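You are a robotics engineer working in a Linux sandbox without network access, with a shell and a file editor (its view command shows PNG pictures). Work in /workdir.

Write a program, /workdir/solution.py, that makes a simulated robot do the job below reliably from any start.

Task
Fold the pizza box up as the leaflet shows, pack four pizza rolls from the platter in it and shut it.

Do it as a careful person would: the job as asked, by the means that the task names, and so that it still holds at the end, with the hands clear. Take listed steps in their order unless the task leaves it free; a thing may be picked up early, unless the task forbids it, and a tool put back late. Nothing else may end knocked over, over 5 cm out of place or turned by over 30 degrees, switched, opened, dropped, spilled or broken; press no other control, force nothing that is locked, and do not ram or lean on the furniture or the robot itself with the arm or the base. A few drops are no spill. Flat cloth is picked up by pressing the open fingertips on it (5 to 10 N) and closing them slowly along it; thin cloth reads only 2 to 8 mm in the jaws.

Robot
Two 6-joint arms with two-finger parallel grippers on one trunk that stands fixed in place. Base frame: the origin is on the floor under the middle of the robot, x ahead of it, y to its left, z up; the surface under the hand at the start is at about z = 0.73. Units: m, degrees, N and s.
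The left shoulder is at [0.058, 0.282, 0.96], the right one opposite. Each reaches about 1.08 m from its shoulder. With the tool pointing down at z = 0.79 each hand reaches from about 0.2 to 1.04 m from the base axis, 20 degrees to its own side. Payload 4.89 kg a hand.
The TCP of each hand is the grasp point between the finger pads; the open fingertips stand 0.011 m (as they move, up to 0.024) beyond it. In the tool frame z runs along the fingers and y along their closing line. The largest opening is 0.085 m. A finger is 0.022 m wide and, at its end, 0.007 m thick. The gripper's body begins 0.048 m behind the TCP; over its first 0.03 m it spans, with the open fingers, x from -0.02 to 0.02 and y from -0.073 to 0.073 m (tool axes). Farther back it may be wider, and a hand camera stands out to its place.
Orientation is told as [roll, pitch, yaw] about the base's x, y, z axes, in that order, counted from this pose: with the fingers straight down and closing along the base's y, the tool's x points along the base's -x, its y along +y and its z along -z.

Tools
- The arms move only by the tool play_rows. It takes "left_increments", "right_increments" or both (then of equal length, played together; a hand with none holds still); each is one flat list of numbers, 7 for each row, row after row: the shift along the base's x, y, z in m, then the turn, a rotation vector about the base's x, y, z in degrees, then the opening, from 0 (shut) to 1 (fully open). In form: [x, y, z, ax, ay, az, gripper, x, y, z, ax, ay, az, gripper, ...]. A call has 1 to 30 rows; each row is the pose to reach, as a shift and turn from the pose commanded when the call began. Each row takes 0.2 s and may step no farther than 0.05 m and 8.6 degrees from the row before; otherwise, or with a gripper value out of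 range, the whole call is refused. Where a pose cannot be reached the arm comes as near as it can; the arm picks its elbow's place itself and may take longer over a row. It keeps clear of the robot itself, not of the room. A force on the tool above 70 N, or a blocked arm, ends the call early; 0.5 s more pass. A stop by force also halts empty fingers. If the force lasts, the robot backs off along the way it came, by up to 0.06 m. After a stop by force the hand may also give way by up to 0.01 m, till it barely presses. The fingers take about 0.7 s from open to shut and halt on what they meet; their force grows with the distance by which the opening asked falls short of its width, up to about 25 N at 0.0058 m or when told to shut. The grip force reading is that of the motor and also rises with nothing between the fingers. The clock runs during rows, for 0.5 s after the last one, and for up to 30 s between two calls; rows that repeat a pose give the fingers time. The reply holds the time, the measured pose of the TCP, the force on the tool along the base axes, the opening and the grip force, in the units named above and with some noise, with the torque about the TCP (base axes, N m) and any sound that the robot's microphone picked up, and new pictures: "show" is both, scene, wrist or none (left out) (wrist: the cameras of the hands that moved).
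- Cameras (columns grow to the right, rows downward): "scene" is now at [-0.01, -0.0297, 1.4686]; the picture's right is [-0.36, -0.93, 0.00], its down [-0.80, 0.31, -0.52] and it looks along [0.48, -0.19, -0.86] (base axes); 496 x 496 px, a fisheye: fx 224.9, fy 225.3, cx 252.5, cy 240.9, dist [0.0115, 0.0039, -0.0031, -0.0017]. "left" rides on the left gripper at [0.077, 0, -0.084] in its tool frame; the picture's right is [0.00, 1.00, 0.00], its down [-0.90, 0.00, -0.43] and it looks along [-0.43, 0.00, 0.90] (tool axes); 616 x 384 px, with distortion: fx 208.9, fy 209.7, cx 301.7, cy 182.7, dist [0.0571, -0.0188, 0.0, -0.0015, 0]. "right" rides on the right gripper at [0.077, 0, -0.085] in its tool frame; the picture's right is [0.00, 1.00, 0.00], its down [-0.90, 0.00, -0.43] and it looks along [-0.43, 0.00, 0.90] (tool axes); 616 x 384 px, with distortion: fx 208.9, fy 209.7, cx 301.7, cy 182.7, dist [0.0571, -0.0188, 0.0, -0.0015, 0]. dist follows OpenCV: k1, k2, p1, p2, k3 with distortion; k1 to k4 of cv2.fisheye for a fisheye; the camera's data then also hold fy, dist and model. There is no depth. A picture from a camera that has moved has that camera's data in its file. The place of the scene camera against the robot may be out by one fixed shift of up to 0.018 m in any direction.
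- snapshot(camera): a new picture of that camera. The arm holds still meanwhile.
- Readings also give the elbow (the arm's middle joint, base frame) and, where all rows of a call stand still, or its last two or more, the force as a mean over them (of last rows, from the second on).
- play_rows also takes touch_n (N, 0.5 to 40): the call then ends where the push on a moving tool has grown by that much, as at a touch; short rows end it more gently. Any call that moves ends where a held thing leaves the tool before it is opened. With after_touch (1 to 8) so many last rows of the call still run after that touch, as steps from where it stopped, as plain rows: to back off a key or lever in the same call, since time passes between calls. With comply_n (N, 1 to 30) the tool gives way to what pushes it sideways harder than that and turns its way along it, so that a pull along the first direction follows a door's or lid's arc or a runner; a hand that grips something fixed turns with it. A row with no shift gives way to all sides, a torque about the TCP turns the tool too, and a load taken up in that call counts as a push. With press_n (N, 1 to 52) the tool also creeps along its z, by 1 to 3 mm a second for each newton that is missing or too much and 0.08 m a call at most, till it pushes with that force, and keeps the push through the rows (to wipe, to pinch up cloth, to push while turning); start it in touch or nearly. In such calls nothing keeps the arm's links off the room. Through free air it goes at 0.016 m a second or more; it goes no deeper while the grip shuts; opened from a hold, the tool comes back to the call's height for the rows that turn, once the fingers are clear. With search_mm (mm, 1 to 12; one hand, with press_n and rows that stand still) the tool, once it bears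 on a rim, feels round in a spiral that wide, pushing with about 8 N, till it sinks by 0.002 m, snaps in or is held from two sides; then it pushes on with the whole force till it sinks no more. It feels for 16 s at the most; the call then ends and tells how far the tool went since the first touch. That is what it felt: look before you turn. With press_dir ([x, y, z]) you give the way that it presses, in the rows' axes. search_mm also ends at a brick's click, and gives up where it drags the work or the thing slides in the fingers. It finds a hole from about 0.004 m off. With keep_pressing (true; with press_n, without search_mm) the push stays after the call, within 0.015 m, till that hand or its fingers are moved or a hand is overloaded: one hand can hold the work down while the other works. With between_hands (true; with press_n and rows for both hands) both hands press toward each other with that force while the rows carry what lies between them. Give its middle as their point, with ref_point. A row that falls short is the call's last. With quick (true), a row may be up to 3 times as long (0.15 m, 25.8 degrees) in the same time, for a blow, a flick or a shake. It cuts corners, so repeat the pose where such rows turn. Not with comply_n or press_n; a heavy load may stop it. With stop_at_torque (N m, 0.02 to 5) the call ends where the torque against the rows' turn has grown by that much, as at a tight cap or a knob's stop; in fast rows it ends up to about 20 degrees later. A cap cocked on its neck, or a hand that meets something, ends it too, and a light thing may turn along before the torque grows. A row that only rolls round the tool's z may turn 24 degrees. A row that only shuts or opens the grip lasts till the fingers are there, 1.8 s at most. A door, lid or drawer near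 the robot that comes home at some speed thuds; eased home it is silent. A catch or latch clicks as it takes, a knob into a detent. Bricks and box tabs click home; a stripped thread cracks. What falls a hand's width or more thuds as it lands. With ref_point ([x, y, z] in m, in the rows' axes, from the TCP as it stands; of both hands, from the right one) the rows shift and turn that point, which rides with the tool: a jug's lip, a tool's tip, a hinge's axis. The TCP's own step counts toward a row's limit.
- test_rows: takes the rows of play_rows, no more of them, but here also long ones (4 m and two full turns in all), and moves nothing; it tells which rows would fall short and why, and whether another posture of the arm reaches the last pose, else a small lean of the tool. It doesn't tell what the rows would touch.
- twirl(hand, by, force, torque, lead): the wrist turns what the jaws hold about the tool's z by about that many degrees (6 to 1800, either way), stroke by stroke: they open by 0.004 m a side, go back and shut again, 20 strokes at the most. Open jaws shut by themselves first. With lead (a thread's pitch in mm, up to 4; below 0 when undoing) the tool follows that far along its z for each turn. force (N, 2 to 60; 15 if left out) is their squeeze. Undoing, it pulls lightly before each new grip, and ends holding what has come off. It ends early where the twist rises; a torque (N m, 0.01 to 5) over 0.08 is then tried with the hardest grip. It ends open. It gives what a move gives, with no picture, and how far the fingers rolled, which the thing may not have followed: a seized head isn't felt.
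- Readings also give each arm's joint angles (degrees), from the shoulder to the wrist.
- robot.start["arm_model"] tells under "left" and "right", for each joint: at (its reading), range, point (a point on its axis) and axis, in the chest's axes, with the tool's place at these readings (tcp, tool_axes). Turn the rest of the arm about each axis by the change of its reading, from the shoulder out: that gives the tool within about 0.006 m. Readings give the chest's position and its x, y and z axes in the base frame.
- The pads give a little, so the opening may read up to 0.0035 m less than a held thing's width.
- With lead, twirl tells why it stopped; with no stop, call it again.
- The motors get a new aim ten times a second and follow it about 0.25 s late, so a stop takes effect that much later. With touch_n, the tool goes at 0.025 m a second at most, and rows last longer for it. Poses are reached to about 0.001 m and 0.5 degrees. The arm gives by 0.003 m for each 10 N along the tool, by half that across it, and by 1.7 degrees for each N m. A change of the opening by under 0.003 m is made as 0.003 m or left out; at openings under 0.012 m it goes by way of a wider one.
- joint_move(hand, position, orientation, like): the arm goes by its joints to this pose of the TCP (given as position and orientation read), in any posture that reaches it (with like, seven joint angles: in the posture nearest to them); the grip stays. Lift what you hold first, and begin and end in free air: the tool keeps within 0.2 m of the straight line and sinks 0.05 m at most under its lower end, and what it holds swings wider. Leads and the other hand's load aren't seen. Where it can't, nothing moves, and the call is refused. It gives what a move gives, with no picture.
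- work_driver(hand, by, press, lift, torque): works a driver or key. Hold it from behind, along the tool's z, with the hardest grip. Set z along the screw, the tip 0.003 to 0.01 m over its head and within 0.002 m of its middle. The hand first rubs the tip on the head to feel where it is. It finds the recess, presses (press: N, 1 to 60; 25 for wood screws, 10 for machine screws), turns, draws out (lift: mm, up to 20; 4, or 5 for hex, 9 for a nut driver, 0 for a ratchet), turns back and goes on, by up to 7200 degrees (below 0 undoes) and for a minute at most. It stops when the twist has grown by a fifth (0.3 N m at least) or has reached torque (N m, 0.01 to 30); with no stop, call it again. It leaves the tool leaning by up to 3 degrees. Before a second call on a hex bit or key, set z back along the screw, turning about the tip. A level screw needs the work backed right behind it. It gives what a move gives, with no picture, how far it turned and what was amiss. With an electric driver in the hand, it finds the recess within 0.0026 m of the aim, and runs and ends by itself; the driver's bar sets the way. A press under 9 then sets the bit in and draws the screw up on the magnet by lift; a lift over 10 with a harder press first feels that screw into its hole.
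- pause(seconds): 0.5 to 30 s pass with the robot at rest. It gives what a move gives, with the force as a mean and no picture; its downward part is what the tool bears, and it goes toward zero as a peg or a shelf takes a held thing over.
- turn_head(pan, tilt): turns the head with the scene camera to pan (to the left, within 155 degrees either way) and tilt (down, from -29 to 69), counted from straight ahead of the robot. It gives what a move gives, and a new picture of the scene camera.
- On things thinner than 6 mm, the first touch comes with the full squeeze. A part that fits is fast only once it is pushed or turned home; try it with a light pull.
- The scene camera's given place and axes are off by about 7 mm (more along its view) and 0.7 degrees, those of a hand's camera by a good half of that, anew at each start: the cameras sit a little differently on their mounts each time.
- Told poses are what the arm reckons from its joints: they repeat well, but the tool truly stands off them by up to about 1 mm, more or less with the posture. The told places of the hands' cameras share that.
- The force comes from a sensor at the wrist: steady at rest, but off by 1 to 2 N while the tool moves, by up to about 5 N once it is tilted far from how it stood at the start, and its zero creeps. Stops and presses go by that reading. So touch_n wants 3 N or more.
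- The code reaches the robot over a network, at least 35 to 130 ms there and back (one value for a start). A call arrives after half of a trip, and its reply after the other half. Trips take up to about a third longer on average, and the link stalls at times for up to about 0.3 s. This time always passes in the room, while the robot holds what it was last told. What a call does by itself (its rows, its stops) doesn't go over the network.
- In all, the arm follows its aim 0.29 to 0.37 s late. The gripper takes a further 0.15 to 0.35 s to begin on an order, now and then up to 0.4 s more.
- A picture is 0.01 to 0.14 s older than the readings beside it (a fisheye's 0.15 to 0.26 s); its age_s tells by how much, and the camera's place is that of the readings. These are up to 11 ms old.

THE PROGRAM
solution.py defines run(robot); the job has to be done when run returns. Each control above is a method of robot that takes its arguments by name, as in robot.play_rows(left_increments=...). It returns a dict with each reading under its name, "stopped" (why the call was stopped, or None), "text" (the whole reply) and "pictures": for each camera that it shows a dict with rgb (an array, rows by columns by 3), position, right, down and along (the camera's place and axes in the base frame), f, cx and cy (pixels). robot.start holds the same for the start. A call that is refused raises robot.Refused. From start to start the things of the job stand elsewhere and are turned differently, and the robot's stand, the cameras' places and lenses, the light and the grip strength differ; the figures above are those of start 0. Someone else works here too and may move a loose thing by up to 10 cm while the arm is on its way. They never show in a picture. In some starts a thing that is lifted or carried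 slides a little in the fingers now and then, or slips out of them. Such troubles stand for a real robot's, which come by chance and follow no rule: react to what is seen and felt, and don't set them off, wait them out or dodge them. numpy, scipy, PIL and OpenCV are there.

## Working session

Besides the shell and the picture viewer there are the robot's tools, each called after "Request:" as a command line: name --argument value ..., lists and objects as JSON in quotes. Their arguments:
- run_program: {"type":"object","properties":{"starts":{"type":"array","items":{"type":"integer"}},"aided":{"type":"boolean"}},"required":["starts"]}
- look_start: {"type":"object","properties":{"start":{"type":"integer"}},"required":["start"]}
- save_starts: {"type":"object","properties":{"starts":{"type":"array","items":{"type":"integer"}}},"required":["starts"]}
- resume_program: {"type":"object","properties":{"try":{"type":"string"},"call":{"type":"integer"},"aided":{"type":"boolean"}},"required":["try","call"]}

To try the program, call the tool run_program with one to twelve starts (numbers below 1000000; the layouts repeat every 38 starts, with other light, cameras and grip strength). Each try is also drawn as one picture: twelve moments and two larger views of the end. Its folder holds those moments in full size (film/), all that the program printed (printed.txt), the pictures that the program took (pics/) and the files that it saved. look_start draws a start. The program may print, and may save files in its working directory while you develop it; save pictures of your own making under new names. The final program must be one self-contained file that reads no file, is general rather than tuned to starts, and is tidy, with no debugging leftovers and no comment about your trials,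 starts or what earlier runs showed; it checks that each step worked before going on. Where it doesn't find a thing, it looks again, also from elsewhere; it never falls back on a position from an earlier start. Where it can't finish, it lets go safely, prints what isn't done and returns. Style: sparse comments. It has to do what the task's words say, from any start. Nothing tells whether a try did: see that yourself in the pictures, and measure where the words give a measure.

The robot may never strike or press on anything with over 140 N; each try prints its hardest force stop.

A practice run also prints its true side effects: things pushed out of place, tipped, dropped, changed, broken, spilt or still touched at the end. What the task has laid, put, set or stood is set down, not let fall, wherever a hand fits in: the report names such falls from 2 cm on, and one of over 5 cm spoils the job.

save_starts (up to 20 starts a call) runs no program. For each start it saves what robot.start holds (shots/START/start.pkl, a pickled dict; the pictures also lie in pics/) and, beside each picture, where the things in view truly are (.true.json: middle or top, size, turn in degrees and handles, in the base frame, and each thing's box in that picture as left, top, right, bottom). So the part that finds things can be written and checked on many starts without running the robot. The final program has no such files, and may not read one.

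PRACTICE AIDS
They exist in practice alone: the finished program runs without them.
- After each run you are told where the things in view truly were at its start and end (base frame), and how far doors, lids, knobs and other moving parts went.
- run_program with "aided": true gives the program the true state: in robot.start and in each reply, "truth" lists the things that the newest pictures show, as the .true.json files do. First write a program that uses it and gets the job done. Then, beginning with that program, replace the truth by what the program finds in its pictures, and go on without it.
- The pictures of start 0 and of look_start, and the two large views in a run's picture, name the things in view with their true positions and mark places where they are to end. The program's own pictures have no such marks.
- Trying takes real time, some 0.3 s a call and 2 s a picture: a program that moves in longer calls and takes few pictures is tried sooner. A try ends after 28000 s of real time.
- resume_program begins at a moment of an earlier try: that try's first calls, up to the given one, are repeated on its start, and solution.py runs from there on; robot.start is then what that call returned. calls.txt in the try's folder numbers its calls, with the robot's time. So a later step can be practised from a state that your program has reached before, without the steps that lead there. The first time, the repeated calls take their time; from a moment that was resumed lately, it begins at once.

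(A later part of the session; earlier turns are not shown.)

```bash
cd /workdir && cat src/g_fold.py src/h_pack.py
```

```text
# ---------------------------------------------------------------- folding

def raise_side(bench, sx):
    name = 'side', sx
    bench.hold(LEFT, -0.035)
    ears = {('ear', sx, sy): -12 for sy in (-1, 1)}
    bench.fold(RIGHT, name, Crease(bench.box, 90, sx * X, (sx * HALF_X, 0.045)), WALL, 160, 7, ears)
    if bench.angle(name) < 72:
        raise Setback('a side does not stay up')


def fold_ear(bench, sx, sy):
    """Sweep the ear round with the inner finger, then squeeze it against its side."""
    hand, name = LEFT if sy < 0 else RIGHT, ('ear', sx, sy)
    bench.hold(OTHER[hand], -sy * 0.035)
    hands, box, axes = bench.hands, bench.box, tool(CAMERA_SIDE[hand], (0, sy), 5)

    def pose(inward, along, gap=0.07, height=0.022):
        return fingertip(box, (sx * (HALF_X - inward), sy * (EAR_Y - along), height), axes, gap, -sx * X, -sy * Y)

    radius, squeezed = 0.04, 152
    sweep_in = [pose(radius * sin(a) - 0.004 - FINGER_HALF * cos(a), -radius * cos(a) - 0.0015 * sin(a))
                for a in range(0, 91, 15)] + [pose(radius * sin(a), -radius * cos(a) - 0.0015) for a in (105, 120, 130)]
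    inward = 0.036 * np.tan(np.radians(180 - squeezed)) + 0.0015 / cos(180 - squeezed)
    bench.travel({hand: pose(-0.03, -0.03, height=0.075)})
    hands.move({hand: [pose(-0.03, -0.03)] + sweep_in}, STEADY)
    bench.expect({name: 87})
    hands.move({hand: [pose(inward + 0.004, 0.033, 0.05), pose(inward, 0.036, inward + 0.0025)]}, STEADY, rest=4)
    hands.wait(4)
    hands.move({hand: [pose(inward, -0.012, inward + 0.0025)]}, STEADY)
    hands.move({hand: [pose(inward, -0.012, 0.05, 0.07)]})
    bench.inspect(hand, sy * 0.075)
    if bench.angle(name) < 72:
        raise Setback('an ear does not stay in')


def raise_front(bench):
    """Bend the inner wall up, take it by its faces and draw the front wall upright with it."""
    bench.hold(RIGHT, 0.035)
    if bench.angle('front') > 25:
        return
    hands, length = bench.hands, 0.055
    upper = Crease(bench.box, 0, -Y, (0, -0.1445))
    start = bench.angle('top') + bench.angle('inner') + bench.angle('front')
    bench.unsure.add('front')
    if start < 9:
        # a light push makes the lower of the two creases give, which the tabs need to reach their slots
        bench.prise(LEFT, upper, length, push=12.5, top=60, follow=0.25, ease=0.0025)
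        start = 15
    bench.expect({'front': 0, 'top': 83, 'inner': 6})
    bench.bend(LEFT, upper, length, start, 160, 2, least_lean=15)
    back = [upper.behind(a, 0.04, max(0, 15 * (a - 90) / 70)) for a in np.linspace(160, 70, 8)]
    hands.move({LEFT: back + [upper.pose(0, 0, 0.035, 0.03, 0), upper.pose(0, 0, 0.035, 0, 0)]}, STEADY, rest=5)
    if hands.measured(LEFT).gap < 0.0015:
        raise Setback('the inner wall is not between the fingers')
    lower = Crease(bench.box, 0, -Y, (0, -HALF_Y))

    def carry(angle, gap=0.0):
        lean = -min(15, angle / 3)
        return lower.pose(lean, 0.053 * cos(angle) + 0.0335 * sin(lean),
                          0.0015 + 0.053 * sin(angle) + 0.0335 * cos(lean), gap, 0)

    bench.expect({'front': 47, 'top': 46, 'inner': 4})
    hands.move({LEFT: [carry(a) for a in range(5, 91, 5)]}, STEADY, rest=1)
    hands.wait(2)
    hands.move({LEFT: [carry(a) for a in (82, 74, 67, 60)] + [carry(60, OPEN)] * 4}, STEADY, rest=1)
    hands.move({LEFT: [carry(60, OPEN).shifted(0.06 * Z)]}, 0.03, rest=1)
    bench.look()
    if bench.angle('front') < 25:
        raise Setback('the front wall does not stay up')


def roll_over(bench):
    """Roll the inner wall down over the ears and squeeze it until its tabs click into the slots."""
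    bench.hold(RIGHT, 0.035)
    if bench.box.latched():
        return
    bench.expect({'front': 50})
    hands, wall = bench.hands, Crease(bench.box, 0, -Y, (0, -HALF_Y))

    def arc(angle, back=0.0):
        """The outer fingertip behind the front wall and the inner one on the inner wall."""
        low = np.interp(angle, [40, 90, 120, 150], [0.04, 0.033, 0.022, 0.0075])
        radius = np.interp(angle, [100, 150], [0.038, 0.051])
        across, rise = 0.0045 + radius * sin(angle), 0.053 + radius * cos(angle) - low
        return wall.pose(np.degrees(np.arctan2(rise, across)), 0.0025 + back, low, np.hypot(across, rise))

    def squeeze(height, gap, lean=0):
        return wall.pose(lean, max(gap, 0.0098) / -2 + 0.0015, height, gap, 0)

    hands.travel({LEFT: arc(40, 0.085).shifted(0.04 * Z)}, 0.14)
    hands.move({LEFT: [arc(40, 0.085)] + [arc(a) for a in range(40, 151, 5)]}, STEADY, rest=2)
    for height, gap, lean in ((0.0085, 0.025, 0), (0.0095, 0.019, 0), (0.01, 0.014, 2)):
        hands.move({LEFT: [squeeze(height, gap, lean)]}, STEADY, rest=3)
    for height, lean in ((0.0105, 4), (0.012, 8), (0.014, 11)):
        hands.move({LEFT: [squeeze(height, 0, lean)]}, STEADY, rest=4)
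        if hands.measured(LEFT).gap < 0.0105 + 0.036 * sin(lean):
            break
    hands.move({LEFT: [squeeze(0.0095, 0)]}, STEADY, rest=3)
    thickness = hands.measured(LEFT).gap
    hands.grip(LEFT, 0.05)
    hands.move({LEFT: [wall.pose(0, 0, HOVER, 0.05, 0)]}, 0.03, rest=1)
    if thickness < 0.013:
        bench.box = bench.box.changed(LATCHED)
    bench.look()
    if not bench.box.latched():
        raise Setback('the tabs are not in their slots')


LID_REACH = WALL + LID_LENGTH


def raise_back(bench):
    """Take the lid by its flap, stand the back wall up, and lay the lid down again for its own creases."""
    bench.hold(LEFT, -0.03, worker_y=0.28)
    hands, box = bench.hands, bench.box
    crease = Crease(box, 0, Y, (0, LID_END))
    start = bench.angle('flap')
    bench.unsure.add('flap')
    if start < 9:
        bench.prise(RIGHT, crease, FLAP)
        start = 13
    bench.expect({'flap': 50})
    bench.bend(RIGHT, crease, FLAP, start, 100, 0.5)

    def carry(angle, gap=0.0):
        lean = angle / 5
        hinge = np.array([0, HALF_Y + LID_REACH * cos(angle), CARD / 2 + LID_REACH * sin(angle)])
        return fingertip(box, hinge + 0.022 * np.array([0, -sin(lean), cos(lean)]), tool(0, (0, -1), lean), gap)

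    hands.move({RIGHT: [carry(0, 0.025), carry(0)]}, STEADY, rest=5)
    if hands.measured(RIGHT).gap < 0.0015:
        raise Setback('the flap is not between the fingers')
    bench.expect({'back': 4})
    hands.move({RIGHT: [carry(a) for a in range(4, 97, 4)]}, 0.02, rest=2)
    hands.move({RIGHT: [carry(a) for a in range(92, -1, -4)]}, 0.02, rest=2)
    bench.expect({'flap': 86})
    bench.unsure.discard('back')
    bench.hold(LEFT, 0.18, worker=False)
    hands.move({RIGHT: [carry(0, 0.07)] * 4 + [carry(0, 0.07).shifted(0.1 * Z)]}, 0.03, rest=1)
    bench.expect({'flap': 50})
    bench.look()


def crease_flap(bench):
    bench.hold(LEFT, 0.18)
    bench.fold(RIGHT, 'flap', Crease(bench.box, 0, Y, (0, LID_END)), FLAP, 182, 8)
    if bench.angle('flap') < 80:
        raise Setback('the flap does not stay up')


def crease_wing(bench, sx):
    name = 'wing', sx
    bench.hold(LEFT, 0.18)
    bench.fold(RIGHT, name, Crease(bench.box, 90, sx * X, (sx * LID_X, 0.245)), WING, 120, 4)
    if bench.angle(name) < 40:
        raise Setback('a wing does not stay up')


def raise_lid(bench):
    """Push the lid up and over the base, so that its crease gives and it stays up."""
    bench.hold(LEFT, -0.04, worker_y=0.28)
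    hands, wall = bench.hands, Crease(bench.box, 0, Y, (0, HALF_Y))
    start = bench.angle('back') + bench.angle('lid') * LID_LENGTH / LID_REACH

    def under(angle, radius=LID_REACH):
        return wall.pose(35, radius * cos(angle) - 0.015 * sin(35), CARD / 2 + radius * sin(angle) - 0.015 * cos(35), OPEN)

    def rising(angles, radius):
        return [wall.pose(35, radius * cos(a), radius * sin(a), OPEN) for a in angles]

    def closing(angles):
        return [wall.pose(np.interp(a, [60, 85], [58, 35]), -0.152 * cos(a), WALL + 0.0017 + 0.152 * sin(a),
                          np.interp(a, [55, 70], [0.04, OPEN])) for a in angles]

    bench.travel({RIGHT: under(start, 0.24).shifted(0.07 * Z)})
    hands.move({RIGHT: [under(start, 0.24)] + [under(a) for a in np.arange(start, 61, 4)]}, STEADY)
    bench.expect({'back': 41, 'lid': 18})
    hands.move({RIGHT: rising(range(60, 91, 5), 0.205) + closing(range(85, 49, -5))}, 0.02, rest=1)
    hands.wait(3)
    hands.move({RIGHT: closing(range(55, 91, 5)) + rising(range(85, 44, -5), 0.215)}, 0.03, rest=1)
    hands.move({RIGHT: [wall.pose(35, 0.2, 0.25, OPEN)]}, 0.03, rest=1)
    bench.look()
    if bench.angle('back') + bench.angle('lid') < 35:
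        raise Setback('the lid does not stay up')
    bench.let_go()


# ---------------------------------------------------------------- packing

SPOTS = [(sx * 0.033, sy * 0.033 + 0.003) for sy in (1, -1) for sx in (-1, 1)]
AROUND_ROLL, ON_ROLL, OFF_ROLL = 0.072, 0.0455, 0.06
GRIP_HEIGHT = 0.013
MOST_TILT_IN_BOX = 20


def find_rolls(view, middle, reach=0.24):
    """Centres of the rolls round a place: the discs that have a roll's colour at foot and top, and sauce."""
    cell = 0.002
    steps = span(reach, cell)
    cells = (middle[:2] + grid(steps, steps)).reshape(len(steps), len(steps), 2)
    mask = np.ones(cells.shape[:2], np.float32)
    for height in (ROLL_FOOT + 0.004, ROLL_FOOT + ROLL_HEIGHT - 0.003):
        pixels = view.project(np.dstack([cells, np.full(mask.shape, TABLE + height)]))
        mask = np.minimum(mask, np.nan_to_num(view.sample(pixels, is_roll(view.rgb, view.level).astype(np.float32))))
    radius = np.hypot(*np.meshgrid(span(0.034, cell), span(0.034, cell)))
    disc, ring = radius < ROLL_RADIUS, (radius >= ROLL_RADIUS) & (radius < 0.034)
    scores = cv2.filter2D(mask, -1, disc / disc.sum() - ring / ring.sum(), borderType=cv2.BORDER_CONSTANT)
    scores, rolls = cv2.GaussianBlur(scores, (0, 0), 1), []
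    while scores.max() > 0.45:
        centre = cells[np.unravel_index(scores.argmax(), scores.shape)]
        distance = np.linalg.norm(cells - centre, axis=2)
        scores[distance < 1.6 * ROLL_RADIUS] = 0
        red, green, _ = view.sample(pixels[distance < 0.7 * ROLL_RADIUS][None], view.rgb)[0].T
        if np.mean(green < 0.62 * red) > 0.25:
            rolls.append(centre)
    return np.reshape(rolls, (-1, 2))


def reach_for(bench, centre, others=(), above=0.0, tilts=range(-24, 57, 2)):
    """The pose that takes a roll with the least tilt and with room for the fingers, and that tilt."""
    arm, aim = bench.hands.arms[LEFT], bench.hands.aim[LEFT]
    cameras, tilts = grid(np.arange(0, 360, 4), np.array(tilts)).T
    axes = tool(cameras) @ turn(Y, tilts)
    along, slant = axes[..., 2], np.abs(sin(tilts))[:, None]
    tips = np.array([*centre, TABLE + GRIP_HEIGHT]) + 0.004 * slant * Z - 0.005 * along * [1, 1, 0]
    positions = tips - along * (finger_length(ON_ROLL) + above)
    margin = np.minimum(arm.margin(positions, axes), arm.margin(positions - 0.08 * along, axes))
    fingers = tips[:, None, :2] + np.array([-0.04, 0.04])[:, None] * axes[:, None, :2, 1]
    room = np.abs((np.abs(in_box_frame(bench.box, fingers)) - (HALF_X, HALF_Y)).max(-1)).min(1)
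    for other in others:
        room = np.minimum(room, np.linalg.norm(fingers - other, axis=-1).min(1) - ROLL_RADIUS)
    room = np.minimum(room, bench.ground.at(bench.ground.leaflet, positions + axes @ [0.08, 0, -0.09]) - 0.03)
    rolling = np.abs(arm.posture(positions, axes)[1] - arm.posture(aim.position, aim.axes)[1])
    costs = (np.abs(tilts) + 0.03 * rolling + 3000 * np.maximum(0, 0.022 - room)
             + 600 * np.maximum(0, 0.012 - margin) + 1000 * (margin < 0))
    best = costs.argmin()
    if margin[best] < 0:
        raise Setback('a roll is out of reach')
    return Pose(positions[best], axes[best], AROUND_ROLL), abs(tilts[best])


def look_for_rolls(bench, middle, distance):
    bench.hands.travel({LEFT: reach_for(bench, middle, above=distance)[0].opened(OPEN)}, HOVER)
    return find_rolls(bench.view(LEFT), middle)


def free_spots(bench):
    """Look into the box; returns the empty spots, and the rolls in sight that are not on one."""
    for _ in range(3):
        bench.hands.travel({LEFT: bench.lookout(LEFT, 0.02, 0.14).opened(OPEN)}, HOVER)
        views = [bench.view(hand) for hand in HANDS]
        if bench.look(views) < 0.02:
            break
    rolls = find_rolls(views[0], bench.box.pose)
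    on_spot = np.linalg.norm(in_box_frame(bench.box, rolls)[:, None] - SPOTS, axis=2) < 0.014
    return [spot for spot, taken in zip(SPOTS, on_spot.any(0)) if not taken], rolls[~on_spot.any(1)]


def unpacked(bench, rolls):
    """Those of the rolls that are not on a spot: first any that lie askew in the box, then the nearest."""
    local = in_box_frame(bench.box, rolls)
    loose = np.linalg.norm(local[:, None] - SPOTS, axis=2).min(1) >= 0.014
    order = np.linalg.norm(rolls - bench.hands.arms[LEFT].base[:2], axis=1) - (np.abs(local).max(1) < HALF_X)
    return rolls[loose][order[loose].argsort()]


def take_roll(bench, centre):
    """Take the roll that lies nearest to a place; returns where it lay and the tilt of the tool."""
    hands, rolls = bench.hands, np.array([centre])
    for _ in range(4):
        others = [roll for roll in rolls if np.linalg.norm(roll - centre) > ROLL_RADIUS]
        pose, tilt = reach_for(bench, centre, others)
        hover = pose.shifted(-0.075 * pose.axes[:, 2])
        hands.travel({LEFT: hover}, 0.085)
        rolls = find_rolls(bench.view(LEFT), centre)
        loose = unpacked(bench, rolls)
        if not len(loose):
            return None
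        seen = loose[np.linalg.norm(loose - centre, axis=1).argmin()]
        shift, centre = np.r_[seen - centre, 0], seen
        if len(rolls) == len(others) + 1 or _:
            if np.linalg.norm(shift) < 0.006 and hands.arms[LEFT].margin(pose.position + shift, pose.axes) > -0.002:
                break
    else:
        return None
    pose, idle = pose.shifted(shift), hands.force(LEFT)
    hands.move({LEFT: [hover.shifted(shift), pose.shifted(-0.022 * pose.axes[:, 2])]}, 0.02)
    if hands.move({LEFT: [pose]}, SLOW, touch_n=4):
        hands.grip(LEFT, ON_ROLL)
    if not holds_roll(hands):
        hands.grip(LEFT, AROUND_ROLL)
        hands.back_off({LEFT: 0.07})
        return None
    return centre, tilt


def holds_roll(hands):
    return hands.aim[LEFT].gap == ON_ROLL and hands.measured(LEFT).gap > ON_ROLL + 0.0009


def put_roll(bench, goal):
    """Carry the roll low, though over the walls of the box, and set it down."""
    hands = bench.hands
    start = hands.aim[LEFT]
    lifted, above = start.shifted(-0.02 * start.axes[:, 2]), goal.opened(ON_ROLL)
    path = [lifted, hands.halfway(LEFT, lifted, above), above]
    path = [lifted] + [row[LEFT] for row in hands.rows({LEFT: path}, 0.03)][1:]
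    for index, pose in enumerate(path):
        distance = np.abs(in_box_frame(bench.box, pose.tip()[:2])).max()
        height = np.interp(distance, [0.15, 0.19], [0.082, 0.052])
        path[index] = pose.shifted(Z * (TABLE + height - pose.tip()[2]))
    hands.move({LEFT: [lifted] + path}, 0.035, rest=1)
    if holds_roll(hands):
        hands.move({LEFT: [above.shifted(0.015 * Z)]}, 0.02)
        hands.move({LEFT: [above]}, SLOW, touch_n=3)
    hands.grip(LEFT, OFF_ROLL)
    hands.back_off({LEFT: 0.07})


def pack_rolls(bench):
    ground, rolls, near = bench.ground, np.zeros((0, 2)), None
    platter = ground.corner + ground.CELL * np.array(np.unravel_index(ground.platter.argmin(), ground.platter.shape))[::-1]
    for _ in range(12):
        spots, beside = free_spots(bench)
        if not spots:
            return
        rolls = unpacked(bench, np.vstack([rolls, beside]))
        for middle, distance in ((platter, 0.15), (platter, 0.28), (bench.box.pose[:2], 0.3)):
            if len(rolls) < len(spots):
                rolls = unpacked(bench, look_for_rolls(bench, middle, distance))
        if not len(rolls):
            raise Setback('no more rolls are found')
        taken, rolls = take_roll(bench, rolls[0]), rolls[1:]
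        if not taken:
            rolls = rolls[:0]
            continue
        centre, tilt = taken
        if tilt > MOST_TILT_IN_BOX and near is not None:
            # too slanted to be set down between the walls: bring it nearer on the platter first
            put_roll(bench, bench.hands.aim[LEFT].shifted(np.r_[near - centre, 0]))
            rolls = np.vstack([near, rolls])
            continue
        near = centre if near is None else near
        x, y = spots[0]
        height = GRIP_HEIGHT - 0.001 + 0.8 * ROLL_RADIUS * sin(tilt)
        put_roll(bench, fingertip(bench.box, (x, y, height), tool(-90 + 45 * np.sign(x * y)), ON_ROLL))
    raise Setback('the rolls are not all in the box')
```

```bash
cd /workdir && cat src/i_shut.py src/y_run.py src/z_dev.py
```

```text
# ---------------------------------------------------------------- shutting

def on_lid(box, lid, x, along, above=0.0, back=90):
    """Box-frame point on the outer face of the lid, at these angles of the lid and the back wall."""
    return box.changed({'back': back, 'lid': lid}).point('lid', (x, HALF_Y + WALL + along, -above))


def block(bench, hand, height):
    """Set a hand's fingertips against its own end of the box, so that the box cannot slide that way."""
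    sy = END[hand]

    def pose(away):
        return fingertip(bench.box, (0, sy * (HALF_Y + away), height), tool(CAMERA_SIDE[hand], (0, sy), 25), 0.07,
                         edge=-sy * Y)

    bench.hands.travel({hand: pose(0.03).shifted(0.05 * Z)}, HOVER if hand == LEFT else bench.clearance())
    bench.hands.move({hand: [pose(0.02), pose(0.002)]}, STEADY, rest=1)
    return [pose(0.025), pose(0.025).shifted(0.09 * Z)]


def inspect_lid(bench):
    """Look at a lid that is nearly shut, with the fingers together so that they do not hide its edges."""
    bench.hands.travel({hand: bench.lookout(hand, END[hand] * 0.12, 0.18).opened(0.015) for hand in HANDS}, 0.18)
    bench.look()


def tuck_wings(bench):
    """Tip the lid forward, push a wing in with each hand and lower the lid until the sides hold the wings."""
    hands = bench.hands
    bench.look()
    if bench.angle('back') > 75 and bench.angle('lid') > 55:
        return
    box, back, lid = bench.box, bench.angle('back'), min(bench.angle('lid'), 35)

    def pose(hand, lid, out, above=0.0, back=90, along=0.15, lean=37):
        """The inner fingertip on the lid and the outer one beside the wing."""
        sx = -END[hand]
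        axes = turn(X, -min(55, 0.6 * (180 - back - lid))) @ tool(CAMERA_SIDE[hand], (sx, 0), lean)
        point = on_lid(box, lid, sx * (LID_X + CARD / 2 + out - 0.05 * cos(37)), along, above, back)
        return fingertip(box, point, axes, 0.05, -sx * X, -Y)

    def both(*places):
        return {hand: [pose(hand, *place) for place in places] for hand in HANDS}

    unblock = block(bench, LEFT, 0.02)
    bench.travel({RIGHT: pose(RIGHT, lid, 0.022, 0.04, back, 0.22, 12)})
    bench.expect({'back': 50, 'lid': 22})
    rising = [pose(RIGHT, lid, 0.022, 0, b, lean=np.interp(b, [back, 90], [12, 37])) for b in np.linspace(back, 90, 10)]
    hands.move({RIGHT: [pose(RIGHT, lid, 0.022, 0.03, back, lean=12)] + rising + [pose(RIGHT, 35, 0.022)]}, 0.02, rest=1)
    hands.move({LEFT: unblock}, 0.03)
    hands.move({LEFT: [pose(LEFT, 35, 0.1, along=0.22), pose(LEFT, 35, 0.05, 0.04), pose(LEFT, 35, 0.022, 0.012)]}, 0.03)
    for push in (-0.009, -0.013, -0.016):
        hands.move(both((35, 0.022), (35, push)), SLOW, rest=1)
        lowered = hands.move(both(*((a, push) for a in range(38, 71, 4))), SLOW, touch_n=7)
        if lowered:
            break
        hands.move(both((35, push), (35, 0.022)), SLOW)
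    last = 70 if lowered else 35
    hands.move(both((last, 0.022), (last, 0.03, 0.06)), STEADY, rest=1)
    if not lowered:
        raise Setback('a wing catches on its side')
    bench.expect({'back': 90, 'lid': 68, **dict.fromkeys(WINGS, 88)})
    inspect_lid(bench)
    if bench.angle('back') < 75 or bench.angle('lid') < 55:
        raise Setback('the wings do not hold the lid')


def shut_lid(bench):
    """Guide the flap in behind the front wall and press the lid home."""
    hands, box = bench.hands, bench.box

    def guiding(lid, out, above=0.0):
        """The inner fingertip on the lid and the outer one in front of the flap."""
        point = on_lid(box, lid, 0, LID_LENGTH + CARD / 2 + out - 0.04 * cos(32), above)
        return fingertip(box, point, tool(0, (0, -1), lid - 58), 0.04, Y)

    def pressing(height):
        return fingertip(box, (0, -0.06, height), tool(-90), 0.07)

    unblock = block(bench, RIGHT, 0.04)
    lid = bench.angle('lid')
    bench.expect({'back': 90})
    if lid < 80:
        bench.travel({LEFT: guiding(lid, 0.018, 0.045)})
        hands.move({LEFT: [guiding(lid, 0.018, 0.005), guiding(70, 0.014), guiding(70, -0.007)]}, SLOW, rest=1)
        lowered = hands.move({LEFT: [guiding(a, -0.007) for a in range(72, 81, 2)]}, 0.004, touch_n=6)
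        hands.move({LEFT: [guiding(78, 0.012, 0.003), guiding(78, 0.015, 0.04)]}, STEADY, rest=1)
        if not lowered:
            raise Setback('the flap catches on the front wall')
    hands.travel({LEFT: pressing(0.1)}, HOVER)
    hands.move({LEFT: [pressing(0.085)]}, STEADY)
    hands.move({LEFT: [pressing(WALL + 0.0005)]}, SLOW, touch_n=10)
    hands.wait(4)
    bench.expect({'back': 90, 'lid': 90})
    hands.move({LEFT: [pressing(0.1)], RIGHT: unblock}, STEADY, rest=1)
    inspect_lid(bench)
    if bench.angle('back') < 84 or bench.angle('back') + bench.angle('lid') < 175:
        raise Setback('the lid does not stay shut')


# ---------------------------------------------------------------- the job

ATTEMPTS = 4
STEPS = [
    ('place the blank', set_up),
    ('raise the left side', raise_side, -1),
    ('raise the right side', raise_side, 1),
    ('fold in the left back ear', fold_ear, -1, 1),
    ('fold in the right back ear', fold_ear, 1, 1),
    ('fold in the left front ear', fold_ear, -1, -1),
    ('fold in the right front ear', fold_ear, 1, -1),
    ('raise the front wall', raise_front),
    ('roll the front wall over', roll_over),
    ('raise the back wall', raise_back),
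    ('fold the flap', crease_flap),
    ('fold the left wing', crease_wing, -1),
    ('fold the right wing', crease_wing, 1),
    ('raise the lid', raise_lid),
    ('pack the rolls', pack_rolls),
    ('tuck the wings in', tuck_wings),
    ('shut the lid', shut_lid),
]


def perform(bench, title, step, *arguments):
    for bench.attempt in range(ATTEMPTS):
        try:
            step(bench, *arguments)
            bench.unsure.clear()
            return True
        except Setback as setback:
            print(f'{title}: {setback}')
            bench.withdraw()
    return False


def run(robot):
    bench = Bench(robot)
    for index, step in enumerate(STEPS):
        if not perform(bench, *step):
            print('Not done:', ', '.join(title for title, *_ in STEPS[index:]))
            return


# ---------------------------------------------------------------- DEV HARNESS
import pickle, time, os, traceback
import builtins
LOG = open('log.txt', 'w')
def print(*a, **k):
    builtins.print(*a, **{'file': LOG, 'flush': True, **k})
np.set_printoptions(precision=4, suppress=True, linewidth=200)
TN = {'back wall': 'back', 'left back ear': ('ear', -1, 1), 'right back ear': ('ear', 1, 1), 'left front ear': ('ear', -1, -1),
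      'right front ear': ('ear', 1, -1), 'lid': 'lid', 'left lid wing': ('wing', -1), 'right lid wing': ('wing', 1),
      'left side': ('side', -1), 'right side': ('side', 1), 'lid flap': 'flap', 'inner wall': 'inner', 'wall top': 'top', 'front wall': 'front'}
SHORT = dict(zip([*TN.values(), 'base'], 'BW LBE RBE LFE RFE LID LW RW LS RS FL IW WT FW TILT'.split()))


class Spy:
    def __init__(s, robot, calls):
        s.r, s.start, s.Refused, s.calls, s.T, s.pics, s.rolls, s.t = robot, robot.start, robot.Refused, calls, {}, [], [], 0
        s.log = open('moves.txt', 'w'); s.bench = None; s.path = []; s.seen = {}; s.note(robot.start)

    def note(s, r):
        s.t = r.get('t', s.t)
        if r.get('pictures'):
            s.pics += list(r['pictures'].items())
            for x in r.get('truth') or []:
                if x['name'] == 'pizza roll':
                    s.rolls = [q for q in s.rolls if np.hypot(*np.subtract(q['centre'][:2], x['centre'][:2])) > .03] + [x]
                else:
                    s.T[x['name']] = dict(x, t=s.t)

    def __getattr__(s, name):
        def call(**k):
            peek = name == 'play_rows' and peeking()
            if peek: k['show'] = 'wrist'
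            r = getattr(s.r, name)(**k); s.calls += 1; s.note(r)
            if name == 'play_rows' and s.bench and s.bench.box:
                s.path.append((s.calls, s.bench.box.pose.copy(), {h: (s.bench.hands.aim[h].position, s.bench.hands.aim[h].axes) for h in HANDS}, k))
            if name != 'snapshot' and s.bench and s.bench.box:
                B = turn(Z, s.bench.box.pose[2]); o = place(s.bench.box.pose, [0, 0, 0]); f = lambda v: '(' + ' '.join('%.1f' % x for x in v) + ')'
                who = [fr.name for fr in traceback.extract_stack() if fr.name not in ('call', 'move', 'perform', 'run', '<module>', '_run_code', '_run_module_code', 'run_path', '_run_module_as_main')][-2:]
                a = '#%d t%.0f %s' % (s.calls, r['t'], '.'.join(who))
                for h in HANDS:
                    R = Rotation.from_euler('xyz', r[h + '_orientation'], degrees=True).as_matrix() @ tool(180)
                    tip = Pose(r[h + '_position'], R, min(OPEN, r[h + '_finger_gap'])).tip()
                    a += ' %s%s F%s g%.1f' % (h[0].upper(), f(B.T @ (tip - o) * 1000), f(B.T @ r[h + '_wrist_force']), r[h + '_finger_gap'] * 1000)
                ex = [l[:110] for l in r['text'].split('\n') if 'heard' in l or 'short by' in l]
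                if r.get('stopped'): ex.append(r['stopped'][:90])
                if peek and s.truebox():
                    tb = s.truebox(); e = B.T @ [*(tb.pose - s.bench.box.pose)[:2], 0] * 1000
                    a += ' box(%.0f %.0f %.0f)' % (e[0], e[1], wrap(tb.pose[2] - s.bench.box.pose[2])) + ''.join(' %s=%.0f' % (SHORT[n], tb.angles[n]) for n in SHORT if abs(tb.angles[n] - s.seen.get(n, 0)) > 1)
                    s.seen.update({n: v for n, v in tb.angles.items() if abs(v - s.seen.get(n, 0)) > 1})
                print(a, *ex, file=s.log, flush=True)
                ex = [x for x in ex if 'held thing' not in x]
                if ex: print('   #%d' % s.calls, '.'.join(who), *ex)
            return r
        return call

    def truebox(s):
        if 'pizza box' not in s.T: return None
        T = s.T; b = T['pizza box']; yaw = b['yaw']
        K = {'back wall': (0, .0915), 'front wall': (0, -.0915), 'left side': (-.0865, 0), 'right side': (.0865, 0), 'lid': (0, .1425), 'lid flap': (0, .3155)}
        A = [(0, 0)]; Bq = [b['centre'][:2]]
        for k, v in K.items():
            x = T.get('pizza box ' + k)
            if x and abs(x['pivot'][2] - .7315) < .002 and abs(x['t'] - b['t']) < 1.5: A.append(v); Bq.append(x['pivot'][:2])
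        A = np.array(A, float); Bq = np.array(Bq)
        if len(A) > 2:
            a = (A - A.mean(0)) @ [1, 1j]; c = (Bq - Bq.mean(0)) @ [1, 1j]
            yaw += np.clip(wrap(np.degrees(np.angle((c * a.conj()).sum())) - yaw), -.5, .5)
        o = (Bq - A @ turn(Z, yaw)[:2, :2].T).mean(0)
        box = Box((*o, yaw)).changed({v: T['pizza box ' + k]['now'] for k, v in TN.items() if 'pizza box ' + k in T})
        box.fresh = [v for k, v in TN.items() if 'pizza box ' + k in T and abs(T['pizza box ' + k]['t'] - s.t) < .9]
        if b.get('tilt'): box.angles['base'] = b['tilt']; box.angles['back'] -= b['tilt']
        return box


def peeking():
    names = [fr.name for fr in traceback.extract_stack()]
    return any(n in PEEK for n in names) and not any(n in names for n in ('travel', 'hold', 'let_go'))


_move = Hands.move
def move(s, *a, **k):
    global ROWS_PER_CALL
    ROWS_PER_CALL = PEEK_ROWS if peeking() else 30
    return _move(s, *a, **k)
Hands.move = move


_track = track
def track(views, box, names=(), tolerance=1.5):
    k = dict(tolerance=tolerance); names = list(names)
    spy = SPY[0]; t0 = time.time(); got = _track(views, box, names, **k); true = spy.truebox()
    who = [fr.name for fr in traceback.extract_stack() if fr.name not in ('track', 'look', 'perform', 'run', '<module>')][-1]
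    pickle.dump(dict(pics=[(v.name, v.picture, spy.bench.cameras[v.name].mount.copy(), spy.bench.cameras[v.name].tint) for v in views], prior=vars(box),
                     names=names, true=true and vars(true), who=who, k=k), open('look%03d.pkl' % spy.calls, 'wb'))
    a = '  #%d t%.0f %s' % (spy.calls, spy.t, who); bad = got is None
    if got: a += ' %d/%d' % agreement(views, got, **k)
    else: a += ' LOST'
    if got and true:
        e = turn(Z, true.pose[2]).T @ [*(got.pose - true.pose)[:2], 0] * 1000
        a += ' err %.1f %.1f %.1f' % (e[0], e[1], wrap(got.pose[2] - true.pose[2])); bad = np.abs(e).max() > 4
        bad |= any(abs(got.angles[n] - true.angles[n]) > 10 for n in names if n in true.fresh)
    if got and not true: a += ' %s' % got.pose + ''.join(' %s=%.0f' % (SHORT[n], got.angles[n]) for n in names)
    if true:
        ref = got or box
        a += ''.join(' %s=%.0f/%.0f' % (SHORT[n], ref.angles[n], true.angles[n]) for n in SHORT if (n in names or abs(ref.angles[n] - true.angles[n]) > 4) and n in true.fresh + ['base'])
    print(a + (' BAD' if bad else ''), '%.1fs' % (time.time() - t0))
    if bad and true and CHEAT and who != 'survey':
        true.pose[2] = box.pose[2] + wrap(true.pose[2] - box.pose[2])
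        true = Box(true.pose, box.changed({n: true.angles[n] for n in true.fresh + ['base'] if abs(true.angles[n] - box.angles[n]) > 2}).angles)
        return true
    return got


_find_rolls = find_rolls
def find_rolls(view, middle, *a):
    spy = SPY[0]; got = _find_rolls(view, middle, *a); true = np.array([x['centre'][:2] for x in spy.rolls] or [[9, 9]])
    who = [fr.name for fr in traceback.extract_stack()][-2]
    c = spy.bench.cameras[view.name]
    pickle.dump(dict(pics=[(view.name, view.picture, c.mount.copy(), c.tint)], prior=vars(spy.bench.box), middle=middle, true=None, rolls=true, who=who), open('roll%03d.pkl' % spy.calls, 'wb'))
    print('  #%d t%.0f %s' % (spy.calls, spy.t, who), *['(%.0f %.0f)e%.0f' % (*in_box_frame(spy.bench.box, g) * 1000, min(99, np.linalg.norm(true - g, axis=1).min() * 1000)) for g in got])
    return got


SPY = [None]
def run(robot):
    state = pickle.load(open(RESUME, 'rb')) if RESUME else None
    spy = SPY[0] = Spy(robot, state['calls'] if state else 0)
    if state:
        bench = Bench.__new__(Bench); bench.robot = spy; bench.unsure = set(); bench.tolerance = 2.0; bench.attempt = 0
        robot.start['arm_model'] = state.get('model') or pickle.load(open('/workdir/shots/25/start.pkl', 'rb'))['arm_model']; bench.hands = Hands(spy)
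        mk = lambda C, d: (lambda o: (o.__dict__.update(d), o)[1])(C.__new__(C))
        bench.__dict__.update(state['plain']); bench.tolerance = 2.0
        bench.hands.arms = {h: mk(Arm, d) for h, d in state['arms'].items()}; bench.cameras = {h: mk(Camera, d) for h, d in state['cameras'].items()}
        bench.box = mk(Box, state['box']); bench.ground = mk(Ground, state['ground']); bench.hands.aim = {h: mk(Pose, d) for h, d in state['aim'].items()}
        spy.T = state['T']
    else:
        bench = Bench(spy)
    spy.bench = bench
    global ATTEMPTS
    if ONCE: ATTEMPTS = 1
    for index, step in enumerate(STEPS):
        if state and index < state['index']: continue
        if index:
            pickle.dump(dict(index=index, calls=spy.calls, model=robot.start['arm_model'], arms={h: vars(a) for h, a in bench.hands.arms.items()}, cameras={h: vars(a) for h, a in bench.cameras.items()},
                             box=vars(bench.box), ground=vars(bench.ground), aim={h: vars(a) for h, a in bench.hands.aim.items()}, T=spy.T,
                             plain={k: v for k, v in vars(bench).items() if k not in ('robot', 'hands', 'arms', 'cameras', 'box', 'ground')}), open('state%02d.pkl' % index, 'wb'))
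        pickle.dump(spy.path, open('path.pkl', 'wb'))
        if index >= UNTIL: return
        print('[%d] #%d t%.0f %s' % (index, spy.calls, spy.t, step[0]), bench.box.pose.round(3) if bench.box else '')
        if not perform(bench, *step):
            print('Not done:', step[0]); builtins.print('Not done:', step[0]); return
    pickle.dump(spy.path, open('path.pkl', 'wb')); print('ALL DONE #%d t%.0f' % (spy.calls, spy.t)); builtins.print('ALL DONE')
```

Request:
run_program --starts '[2,5,22,31]' --aided true

```text
start 2: the program ran to its end; ended at 228 s after 129 calls; force stops 0; side effects: none; picture: runs/048_start2/film.png
truly, at the start (base frame, m): pizza box middle [0.796, -0.133, 0.731], turned 118.0 degrees; pizza roll middle [0.868, 0.14, 0.745], turned 126.0 degrees; pizza box inside top [0.795, -0.134, 0.733], turned 118.0 degrees; pizza roll middle [0.945, 0.089, 0.745], turned -94.0 degrees; pizza roll middle [0.915, 0.209, 0.745], turned 56.0 degrees; pizza roll middle [0.991, 0.158, 0.745], turned -164.0 degrees; pizza box right lid wing middle [0.543, -0.154, 0.731], turned to 0.0 degrees (shut 90.0, open 0.0); pizza box lid middle [0.595, -0.242, 0.731], turned to 0.0 degrees (shut 90.0, open 0.0); pizza box right back ear middle [0.64, -0.09, 0.731], turned to 0.0 degrees (shut 90.0, open 0.0); pizza box back wall middle [0.693, -0.189, 0.731], turned to -0.0 degrees (shut 90.0, open 0.0); pizza box lid flap middle [0.5, -0.293, 0.731], turned to 0.0 degrees (shut 90.0, open 0.0); pizza box left lid wing middle [0.64, -0.333, 0.731], turned to 0.0 degrees (shut 90.0, open 0.0); pizza box left back ear middle [0.747, -0.287, 0.731], turned to 0.0 degrees (shut 90.0, open 0.0); pizza box right side middle [0.743, -0.034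, 0.731], turned to 0.0 degrees (shut 90.0, open 0.0); pizza box left side middle [0.85, -0.231, 0.731], turned to 0.0 degrees (shut 90.0, open 0.0); pizza box right front ear middle [0.846, 0.022, 0.731], turned to -0.0 degrees (shut 90.0, open 0.0)
truly, at the end (base frame, m): pizza box middle [0.657, -0.119, 0.732], turned 147.0 degrees; pizza roll middle [0.868, 0.14, 0.745], turned 126.0 degrees; pizza box inside top [0.656, -0.12, 0.733], turned 147.0 degrees; pizza roll middle [0.945, 0.089, 0.745], turned -94.0 degrees; pizza roll middle [0.915, 0.209, 0.745], turned 56.0 degrees; pizza roll middle [0.991, 0.158, 0.745], turned -164.0 degrees; pizza box left back ear middle [0.659, -0.226, 0.759], turned to 88.2 degrees (shut 90.0, open 0.0); pizza box right back ear middle [0.559, -0.162, 0.758], turned to 87.8 degrees (shut 90.0, open 0.0); pizza box left front ear middle [0.8, -0.071, 0.757], turned to -12.1 degrees (shut 90.0, open 0.0); pizza box back wall middle [0.594, -0.218, 0.732], turned to 0.0 degrees (shut 90.0, open 0.0); pizza box right side middle [0.584, -0.072, 0.757], turned to 87.8 degrees (shut 90.0, open 0.0); pizza box left side middle [0.731, -0.166, 0.757], turned to 86.3 degrees (shut 90.0, open 0.0); pizza box wall top middle [0.736, 0.004, 0.732], turned to -0.0 degrees (shut 90.0, open 0.0); pizza box front wall middle [0.72, -0.02, 0.732], turned to 0.0 degrees (shut 90.0, open 0.0); pizza box inner wall middle [0.751, 0.028, 0.732], turned to -0.0 degrees (shut 90.0, open 0.0); pizza box lid middle [0.534, -0.312, 0.732], turned to -0.0 degrees (shut 90.0, open 0.0)
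truly, parts that move: pizza box right lid wing turns from 90 (shut) to 0 (open) degrees: 0 at the start, 0 to 0 on the way, 0 at the end; pizza box lid turns from 90 (shut) to 0 (open) degrees: 0 at the start, 0 to 0 on the way, -0 at the end; pizza box right back ear turns from 90 (shut) to 0 (open) degrees: 0 at the start, -37 to 150.6 on the way, 87.8 at the end; pizza box back wall turns from 90 (shut) to 0 (open) degrees: -0 at the start, -0 to -0 on the way, 0 at the end; pizza box lid flap turns from 90 (shut) to 0 (open) degrees: 0 at the start, 0 to 0 on the way, 0 at the end; pizza box left lid wing turns from 90 (shut) to 0 (open) degrees: 0 at the start, 0 to 0 on the way, 0 at the end; pizza box left back ear turns from 90 (shut) to 0 (open) degrees: 0 at the start, -27.9 to 151.6 on the way, 88.2 at the end; pizza box right side turns from 90 (shut) to 0 (open) degrees: 0 at the start, 0 to 149 on the way, 87.8 at the end
Not done: fold in the left front ear

start 5: the program ran to its end; ended at 470 s after 232 calls; force stops 0; side effects: none; picture: runs/048_start5/film.png
truly, at the start (base frame, m): pizza box middle [0.491, 0.242, 0.731], turned -170.0 degrees; pizza roll middle [0.56, 0.665, 0.745], turned 23.0 degrees; pizza box inside top [0.491, 0.241, 0.733], turned -170.0 degrees; pizza roll middle [0.466, 0.583, 0.745], turned 173.0 degrees; pizza roll middle [0.477, 0.675, 0.745], turned -47.0 degrees; pizza roll middle [0.549, 0.573, 0.745], turned -117.0 degrees; pizza box back wall middle [0.51, 0.127, 0.731], turned to -0.0 degrees (shut 90.0, open 0.0); pizza box lid middle [0.529, 0.016, 0.731], turned to 0.0 degrees (shut 90.0, open 0.0); pizza box right back ear middle [0.4, 0.109, 0.731], turned to 0.0 degrees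 (shut 90.0, open 0.0); pizza box right lid wing middle [0.429, -0.004, 0.731], turned to 0.0 degrees (shut 90.0, open 0.0); pizza box inner wall middle [0.462, 0.414, 0.731], turned to 0.0 degrees (shut 90.0, open 0.0); platter middle [0.513, 0.624, 0.735], turned -7.0 degrees; pizza box wall top middle [0.466, 0.386, 0.731], turned to -0.0 degrees (shut 90.0, open 0.0); pizza box front wall middle [0.471, 0.358, 0.731], turned to -0.0 degrees (shut 90.0, open 0.0); pizza box left front ear middle [0.582, 0.377, 0.731], turned to -0.0 degrees (shut 90.0, open 0.0); pizza box left lid wing middle [0.63, 0.03, 0.731], turned to 0.0 degrees (shut 90.0, open 0.0)
truly, at the end (base frame, m): pizza box middle [0.47, 0.113, 0.732], turned -179.0 degrees; pizza roll middle [0.56, 0.665, 0.745], turned 23.0 degrees; pizza box inside top [0.47, 0.111, 0.733], turned -179.0 degrees; pizza roll middle [0.466, 0.583, 0.745], turned 173.0 degrees; pizza roll middle [0.477, 0.675, 0.745], turned -47.0 degrees; pizza roll middle [0.549, 0.573, 0.745], turned -117.0 degrees; pizza box wall top middle [0.469, 0.201, 0.783], turned to 80.7 degrees (shut 90.0, open 0.0); pizza box inner wall middle [0.469, 0.197, 0.758], turned to 98.4 degrees (shut 90.0, open 0.0); pizza box front wall middle [0.469, 0.204, 0.757], turned to 89.5 degrees (shut 90.0, open 0.0); pizza box right back ear middle [0.413, 0.023, 0.757], turned to 87.8 degrees (shut 90.0, open 0.0); pizza box left back ear middle [0.529, 0.024, 0.757], turned to 87.2 degrees (shut 90.0, open 0.0); pizza box left side middle [0.557, 0.113, 0.757], turned to 89.7 degrees (shut 90.0, open 0.0); pizza box right side middle [0.383, 0.112, 0.757], turned to 89.7 degrees (shut 90.0, open 0.0); pizza box lid middle [0.472, -0.117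, 0.731], turned to 0.0 degrees (shut 90.0, open 0.0); pizza box back wall middle [0.471, -0.005, 0.732], turned to -0.0 degrees (shut 90.0, open 0.0); pizza box right lid wing middle [0.37, -0.121, 0.732], turned to 0.0 degrees (shut 90.0, open 0.0)
truly, parts that move: pizza box back wall turns from 90 (shut) to 0 (open) degrees: -0 at the start, -0 to -0 on the way, -0 at the end; pizza box lid turns from 90 (shut) to 0 (open) degrees: 0 at the start, -0.5 to 8.9 on the way, 0 at the end; pizza box right back ear turns from 90 (shut) to 0 (open) degrees: 0 at the start, -30.7 to 151 on the way, 87.8 at the end; pizza box right lid wing turns from 90 (shut) to 0 (open) degrees: 0 at the start, 0 to 0 on the way, 0 at the end; pizza box inner wall turns from 90 (shut) to 0 (open) degrees: 0 at the start, -1.5 to 108.5 on the way, 98.4 at the end; pizza box wall top turns from 90 (shut) to 0 (open) degrees: -0 at the start, -0 to 148.2 on the way, 80.7 at the end; pizza box front wall turns from 90 (shut) to 0 (open) degrees: -0 at the start, -0 to 90 on the way, 89.5 at the end; pizza box left front ear turns from 90 (shut) to 0 (open) degrees: -0 at the start, -27.9 to 150.6 on the way, 89.6 at the end
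Not done: raise the back wall

start 22: the program ran to its end; ended at 310 s after 174 calls; force stops 0; side effects: none; picture: runs/048_start22/film.png
truly, at the start (base frame, m): pizza box middle [0.557, 0.33, 0.731], turned -179.0 degrees; pizza roll middle [0.576, 0.702, 0.745], turned -130.0 degrees; pizza box inside top [0.557, 0.328, 0.733], turned -179.0 degrees; pizza roll middle [0.484, 0.702, 0.745], turned 90.0 degrees; pizza roll middle [0.576, 0.618, 0.745], turned -60.0 degrees; pizza roll middle [0.484, 0.618, 0.745], turned 160.0 degrees; pizza box lid middle [0.561, 0.101, 0.731], turned to 0.0 degrees (shut 90.0, open 0.0); pizza box lid flap middle [0.563, -0.007, 0.731], turned to 0.0 degrees (shut 90.0, open 0.0); pizza box right lid wing middle [0.459, 0.096, 0.731], turned to 0.0 degrees (shut 90.0, open 0.0); pizza box left lid wing middle [0.663, 0.099, 0.731], turned to 0.0 degrees (shut 90.0, open 0.0); pizza box back wall middle [0.559, 0.213, 0.731], turned to -0.0 degrees (shut 90.0, open 0.0); pizza box right back ear middle [0.447, 0.211, 0.731], turned to 0.0 degrees (shut 90.0, open 0.0); pizza box left back ear middle [0.671, 0.215, 0.731], turned to 0.0 degrees (shut 90.0, open 0.0); platter middle [0.53, 0.66, 0.735], turned -90.0 degrees; pizza box inner wall middle [0.554, 0.504, 0.731], turned to 0.0 degrees (shut 90.0, open 0.0); pizza box wall top middle [0.555, 0.476, 0.731], turned to -0.0 degrees (shut 90.0, open 0.0)
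truly, at the end (base frame, m): pizza box middle [0.438, 0.137, 0.732], turned -170.0 degrees; pizza roll middle [0.576, 0.702, 0.745], turned -130.0 degrees; pizza box inside top [0.438, 0.136, 0.733], turned -170.0 degrees; pizza roll middle [0.484, 0.702, 0.745], turned 90.0 degrees; pizza roll middle [0.576, 0.618, 0.745], turned -60.0 degrees; pizza roll middle [0.484, 0.618, 0.745], turned 160.0 degrees; pizza box left front ear middle [0.48, 0.235, 0.759], turned to 88.2 degrees (shut 90.0, open 0.0); pizza box right front ear middle [0.324, 0.236, 0.757], turned to -13.5 degrees (shut 90.0, open 0.0); pizza box right back ear middle [0.394, 0.039, 0.758], turned to 88.3 degrees (shut 90.0, open 0.0); pizza box left back ear middle [0.511, 0.06, 0.758], turned to 88.3 degrees (shut 90.0, open 0.0); pizza box right side middle [0.351, 0.122, 0.757], turned to 86.9 degrees (shut 90.0, open 0.0); pizza box left side middle [0.524, 0.153, 0.757], turned to 86.9 degrees (shut 90.0, open 0.0); pizza box front wall middle [0.417, 0.253, 0.732], turned to 0.0 degrees (shut 90.0, open 0.0); pizza box lid middle [0.477, -0.088, 0.732], turned to -0.0 degrees (shut 90.0, open 0.0); pizza box wall top middle [0.412, 0.281, 0.732], turned to -0.0 degrees (shut 90.0, open 0.0); pizza box back wall middle [0.458, 0.022, 0.732], turned to 0.0 degrees (shut 90.0, open 0.0)
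truly, parts that move: pizza box lid turns from 90 (shut) to 0 (open) degrees: 0 at the start, 0 to 0 on the way, -0 at the end; pizza box lid flap turns from 90 (shut) to 0 (open) degrees: 0 at the start, 0 to 0 on the way, 0 at the end; pizza box right lid wing turns from 90 (shut) to 0 (open) degrees: 0 at the start, 0 to 0 on the way, 0 at the end; pizza box left lid wing turns from 90 (shut) to 0 (open) degrees: 0 at the start, 0 to 0 on the way, 0 at the end; pizza box back wall turns from 90 (shut) to 0 (open) degrees: -0 at the start, -0 to -0 on the way, 0 at the end; pizza box right back ear turns from 90 (shut) to 0 (open) degrees: 0 at the start, -30.1 to 151.6 on the way, 88.3 at the end; pizza box left back ear turns from 90 (shut) to 0 (open) degrees: 0 at the start, -27.9 to 151.4 on the way, 88.3 at the end; pizza box inner wall turns from 90 (shut) to 0 (open) degrees: 0 at the start, 0 to 0 on the way, -0 at the end
Not done: fold in the right front ear

start 31: the program ran to its end; ended at 250 s after 148 calls; force stops 0; side effects: none; picture: runs/048_start31/film.png
truly, at the start (base frame, m): pizza box middle [0.675, -0.244, 0.731], turned 96.0 degrees; pizza roll middle [0.97, -0.077, 0.745], turned -100.0 degrees; pizza box inside top [0.673, -0.244, 0.733], turned 96.0 degrees; pizza roll middle [1.024, -0.013, 0.745], turned -170.0 degrees; pizza roll middle [0.954, 0.046, 0.745], turned 50.0 degrees; pizza roll middle [0.9, -0.018, 0.745], turned 120.0 degrees; pizza box left side middle [0.685, -0.355, 0.731], turned to -0.0 degrees (shut 90.0, open 0.0); pizza box left front ear middle [0.802, -0.344, 0.731], turned to -0.0 degrees (shut 90.0, open 0.0); pizza box left back ear middle [0.569, -0.366, 0.731],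 turned to 0.0 degrees (shut 90.0, open 0.0); pizza box front wall middle [0.791, -0.232, 0.731], turned to -0.0 degrees (shut 90.0, open 0.0); pizza box back wall middle [0.558, -0.255, 0.731], turned to -0.0 degrees (shut 90.0, open 0.0); pizza box wall top middle [0.82, -0.23, 0.731], turned to -0.0 degrees (shut 90.0, open 0.0); pizza box leaflet middle [1.004, -0.399, 0.863], turned -138.0 degrees; pizza box inner wall middle [0.848, -0.227, 0.731], turned to 0.0 degrees (shut 90.0, open 0.0); pizza box left lid wing middle [0.453, -0.367, 0.731], turned to 0.0 degrees (shut 90.0, open 0.0); pizza box right side middle [0.664, -0.132, 0.731], turned to 0.0 degrees (shut 90.0, open 0.0)
truly, at the end (base frame, m): pizza box middle [0.658, -0.154, 0.732], turned 149.0 degrees; pizza roll middle [0.97, -0.077, 0.745], turned -100.0 degrees; pizza box inside top [0.657, -0.156, 0.733], turned 149.0 degrees; pizza roll middle [1.024, -0.013, 0.745], turned -170.0 degrees; pizza roll middle [0.954, 0.046, 0.745], turned 50.0 degrees; pizza roll middle [0.9, -0.018, 0.745], turned 120.0 degrees; pizza box left back ear middle [0.663, -0.261, 0.759], turned to 88.2 degrees (shut 90.0, open 0.0); pizza box right back ear middle [0.561, -0.2, 0.758], turned to 87.7 degrees (shut 90.0, open 0.0); pizza box left front ear middle [0.799, -0.103, 0.757], turned to -12.2 degrees (shut 90.0, open 0.0); pizza box back wall middle [0.597, -0.255, 0.732], turned to 0.0 degrees (shut 90.0, open 0.0); pizza box left side middle [0.733, -0.2, 0.757], turned to 86.4 degrees (shut 90.0, open 0.0); pizza box right side middle [0.583, -0.109, 0.757], turned to 87.2 degrees (shut 90.0, open 0.0); pizza box wall top middle [0.733, -0.029, 0.732], turned to -0.0 degrees (shut 90.0, open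 0.0); pizza box front wall middle [0.718, -0.054, 0.732], turned to 0.0 degrees (shut 90.0, open 0.0); pizza box inner wall middle [0.748, -0.005, 0.732], turned to -0.0 degrees (shut 90.0, open 0.0); pizza box lid middle [0.539, -0.351, 0.732], turned to -0.0 degrees (shut 90.0, open 0.0)
truly, parts that move: pizza box left side turns from 90 (shut) to 0 (open) degrees: -0 at the start, -0 to 146.6 on the way, 86.4 at the end; pizza box left front ear turns from 90 (shut) to 0 (open) degrees: -0 at the start, -27.9 to -0 on the way, -12.2 at the end; pizza box left back ear turns from 90 (shut) to 0 (open) degrees: 0 at the start, -27.9 to 151.5 on the way, 88.2 at the end; pizza box front wall turns from 90 (shut) to 0 (open) degrees: -0 at the start, -0 to -0 on the way, 0 at the end; pizza box back wall turns from 90 (shut) to 0 (open) degrees: -0 at the start, -0 to -0 on the way, 0 at the end; pizza box wall top turns from 90 (shut) to 0 (open) degrees: -0 at the start, -0 to -0 on the way, -0 at the end; pizza box inner wall turns from 90 (shut) to 0 (open) degrees: 0 at the start, 0 to 0 on the way, -0 at the end; pizza box left lid wing turns from 90 (shut) to 0 (open) degrees: 0 at the start, 0 to 0 on the way, 0 at the end
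Not done: fold in the left front ear
```

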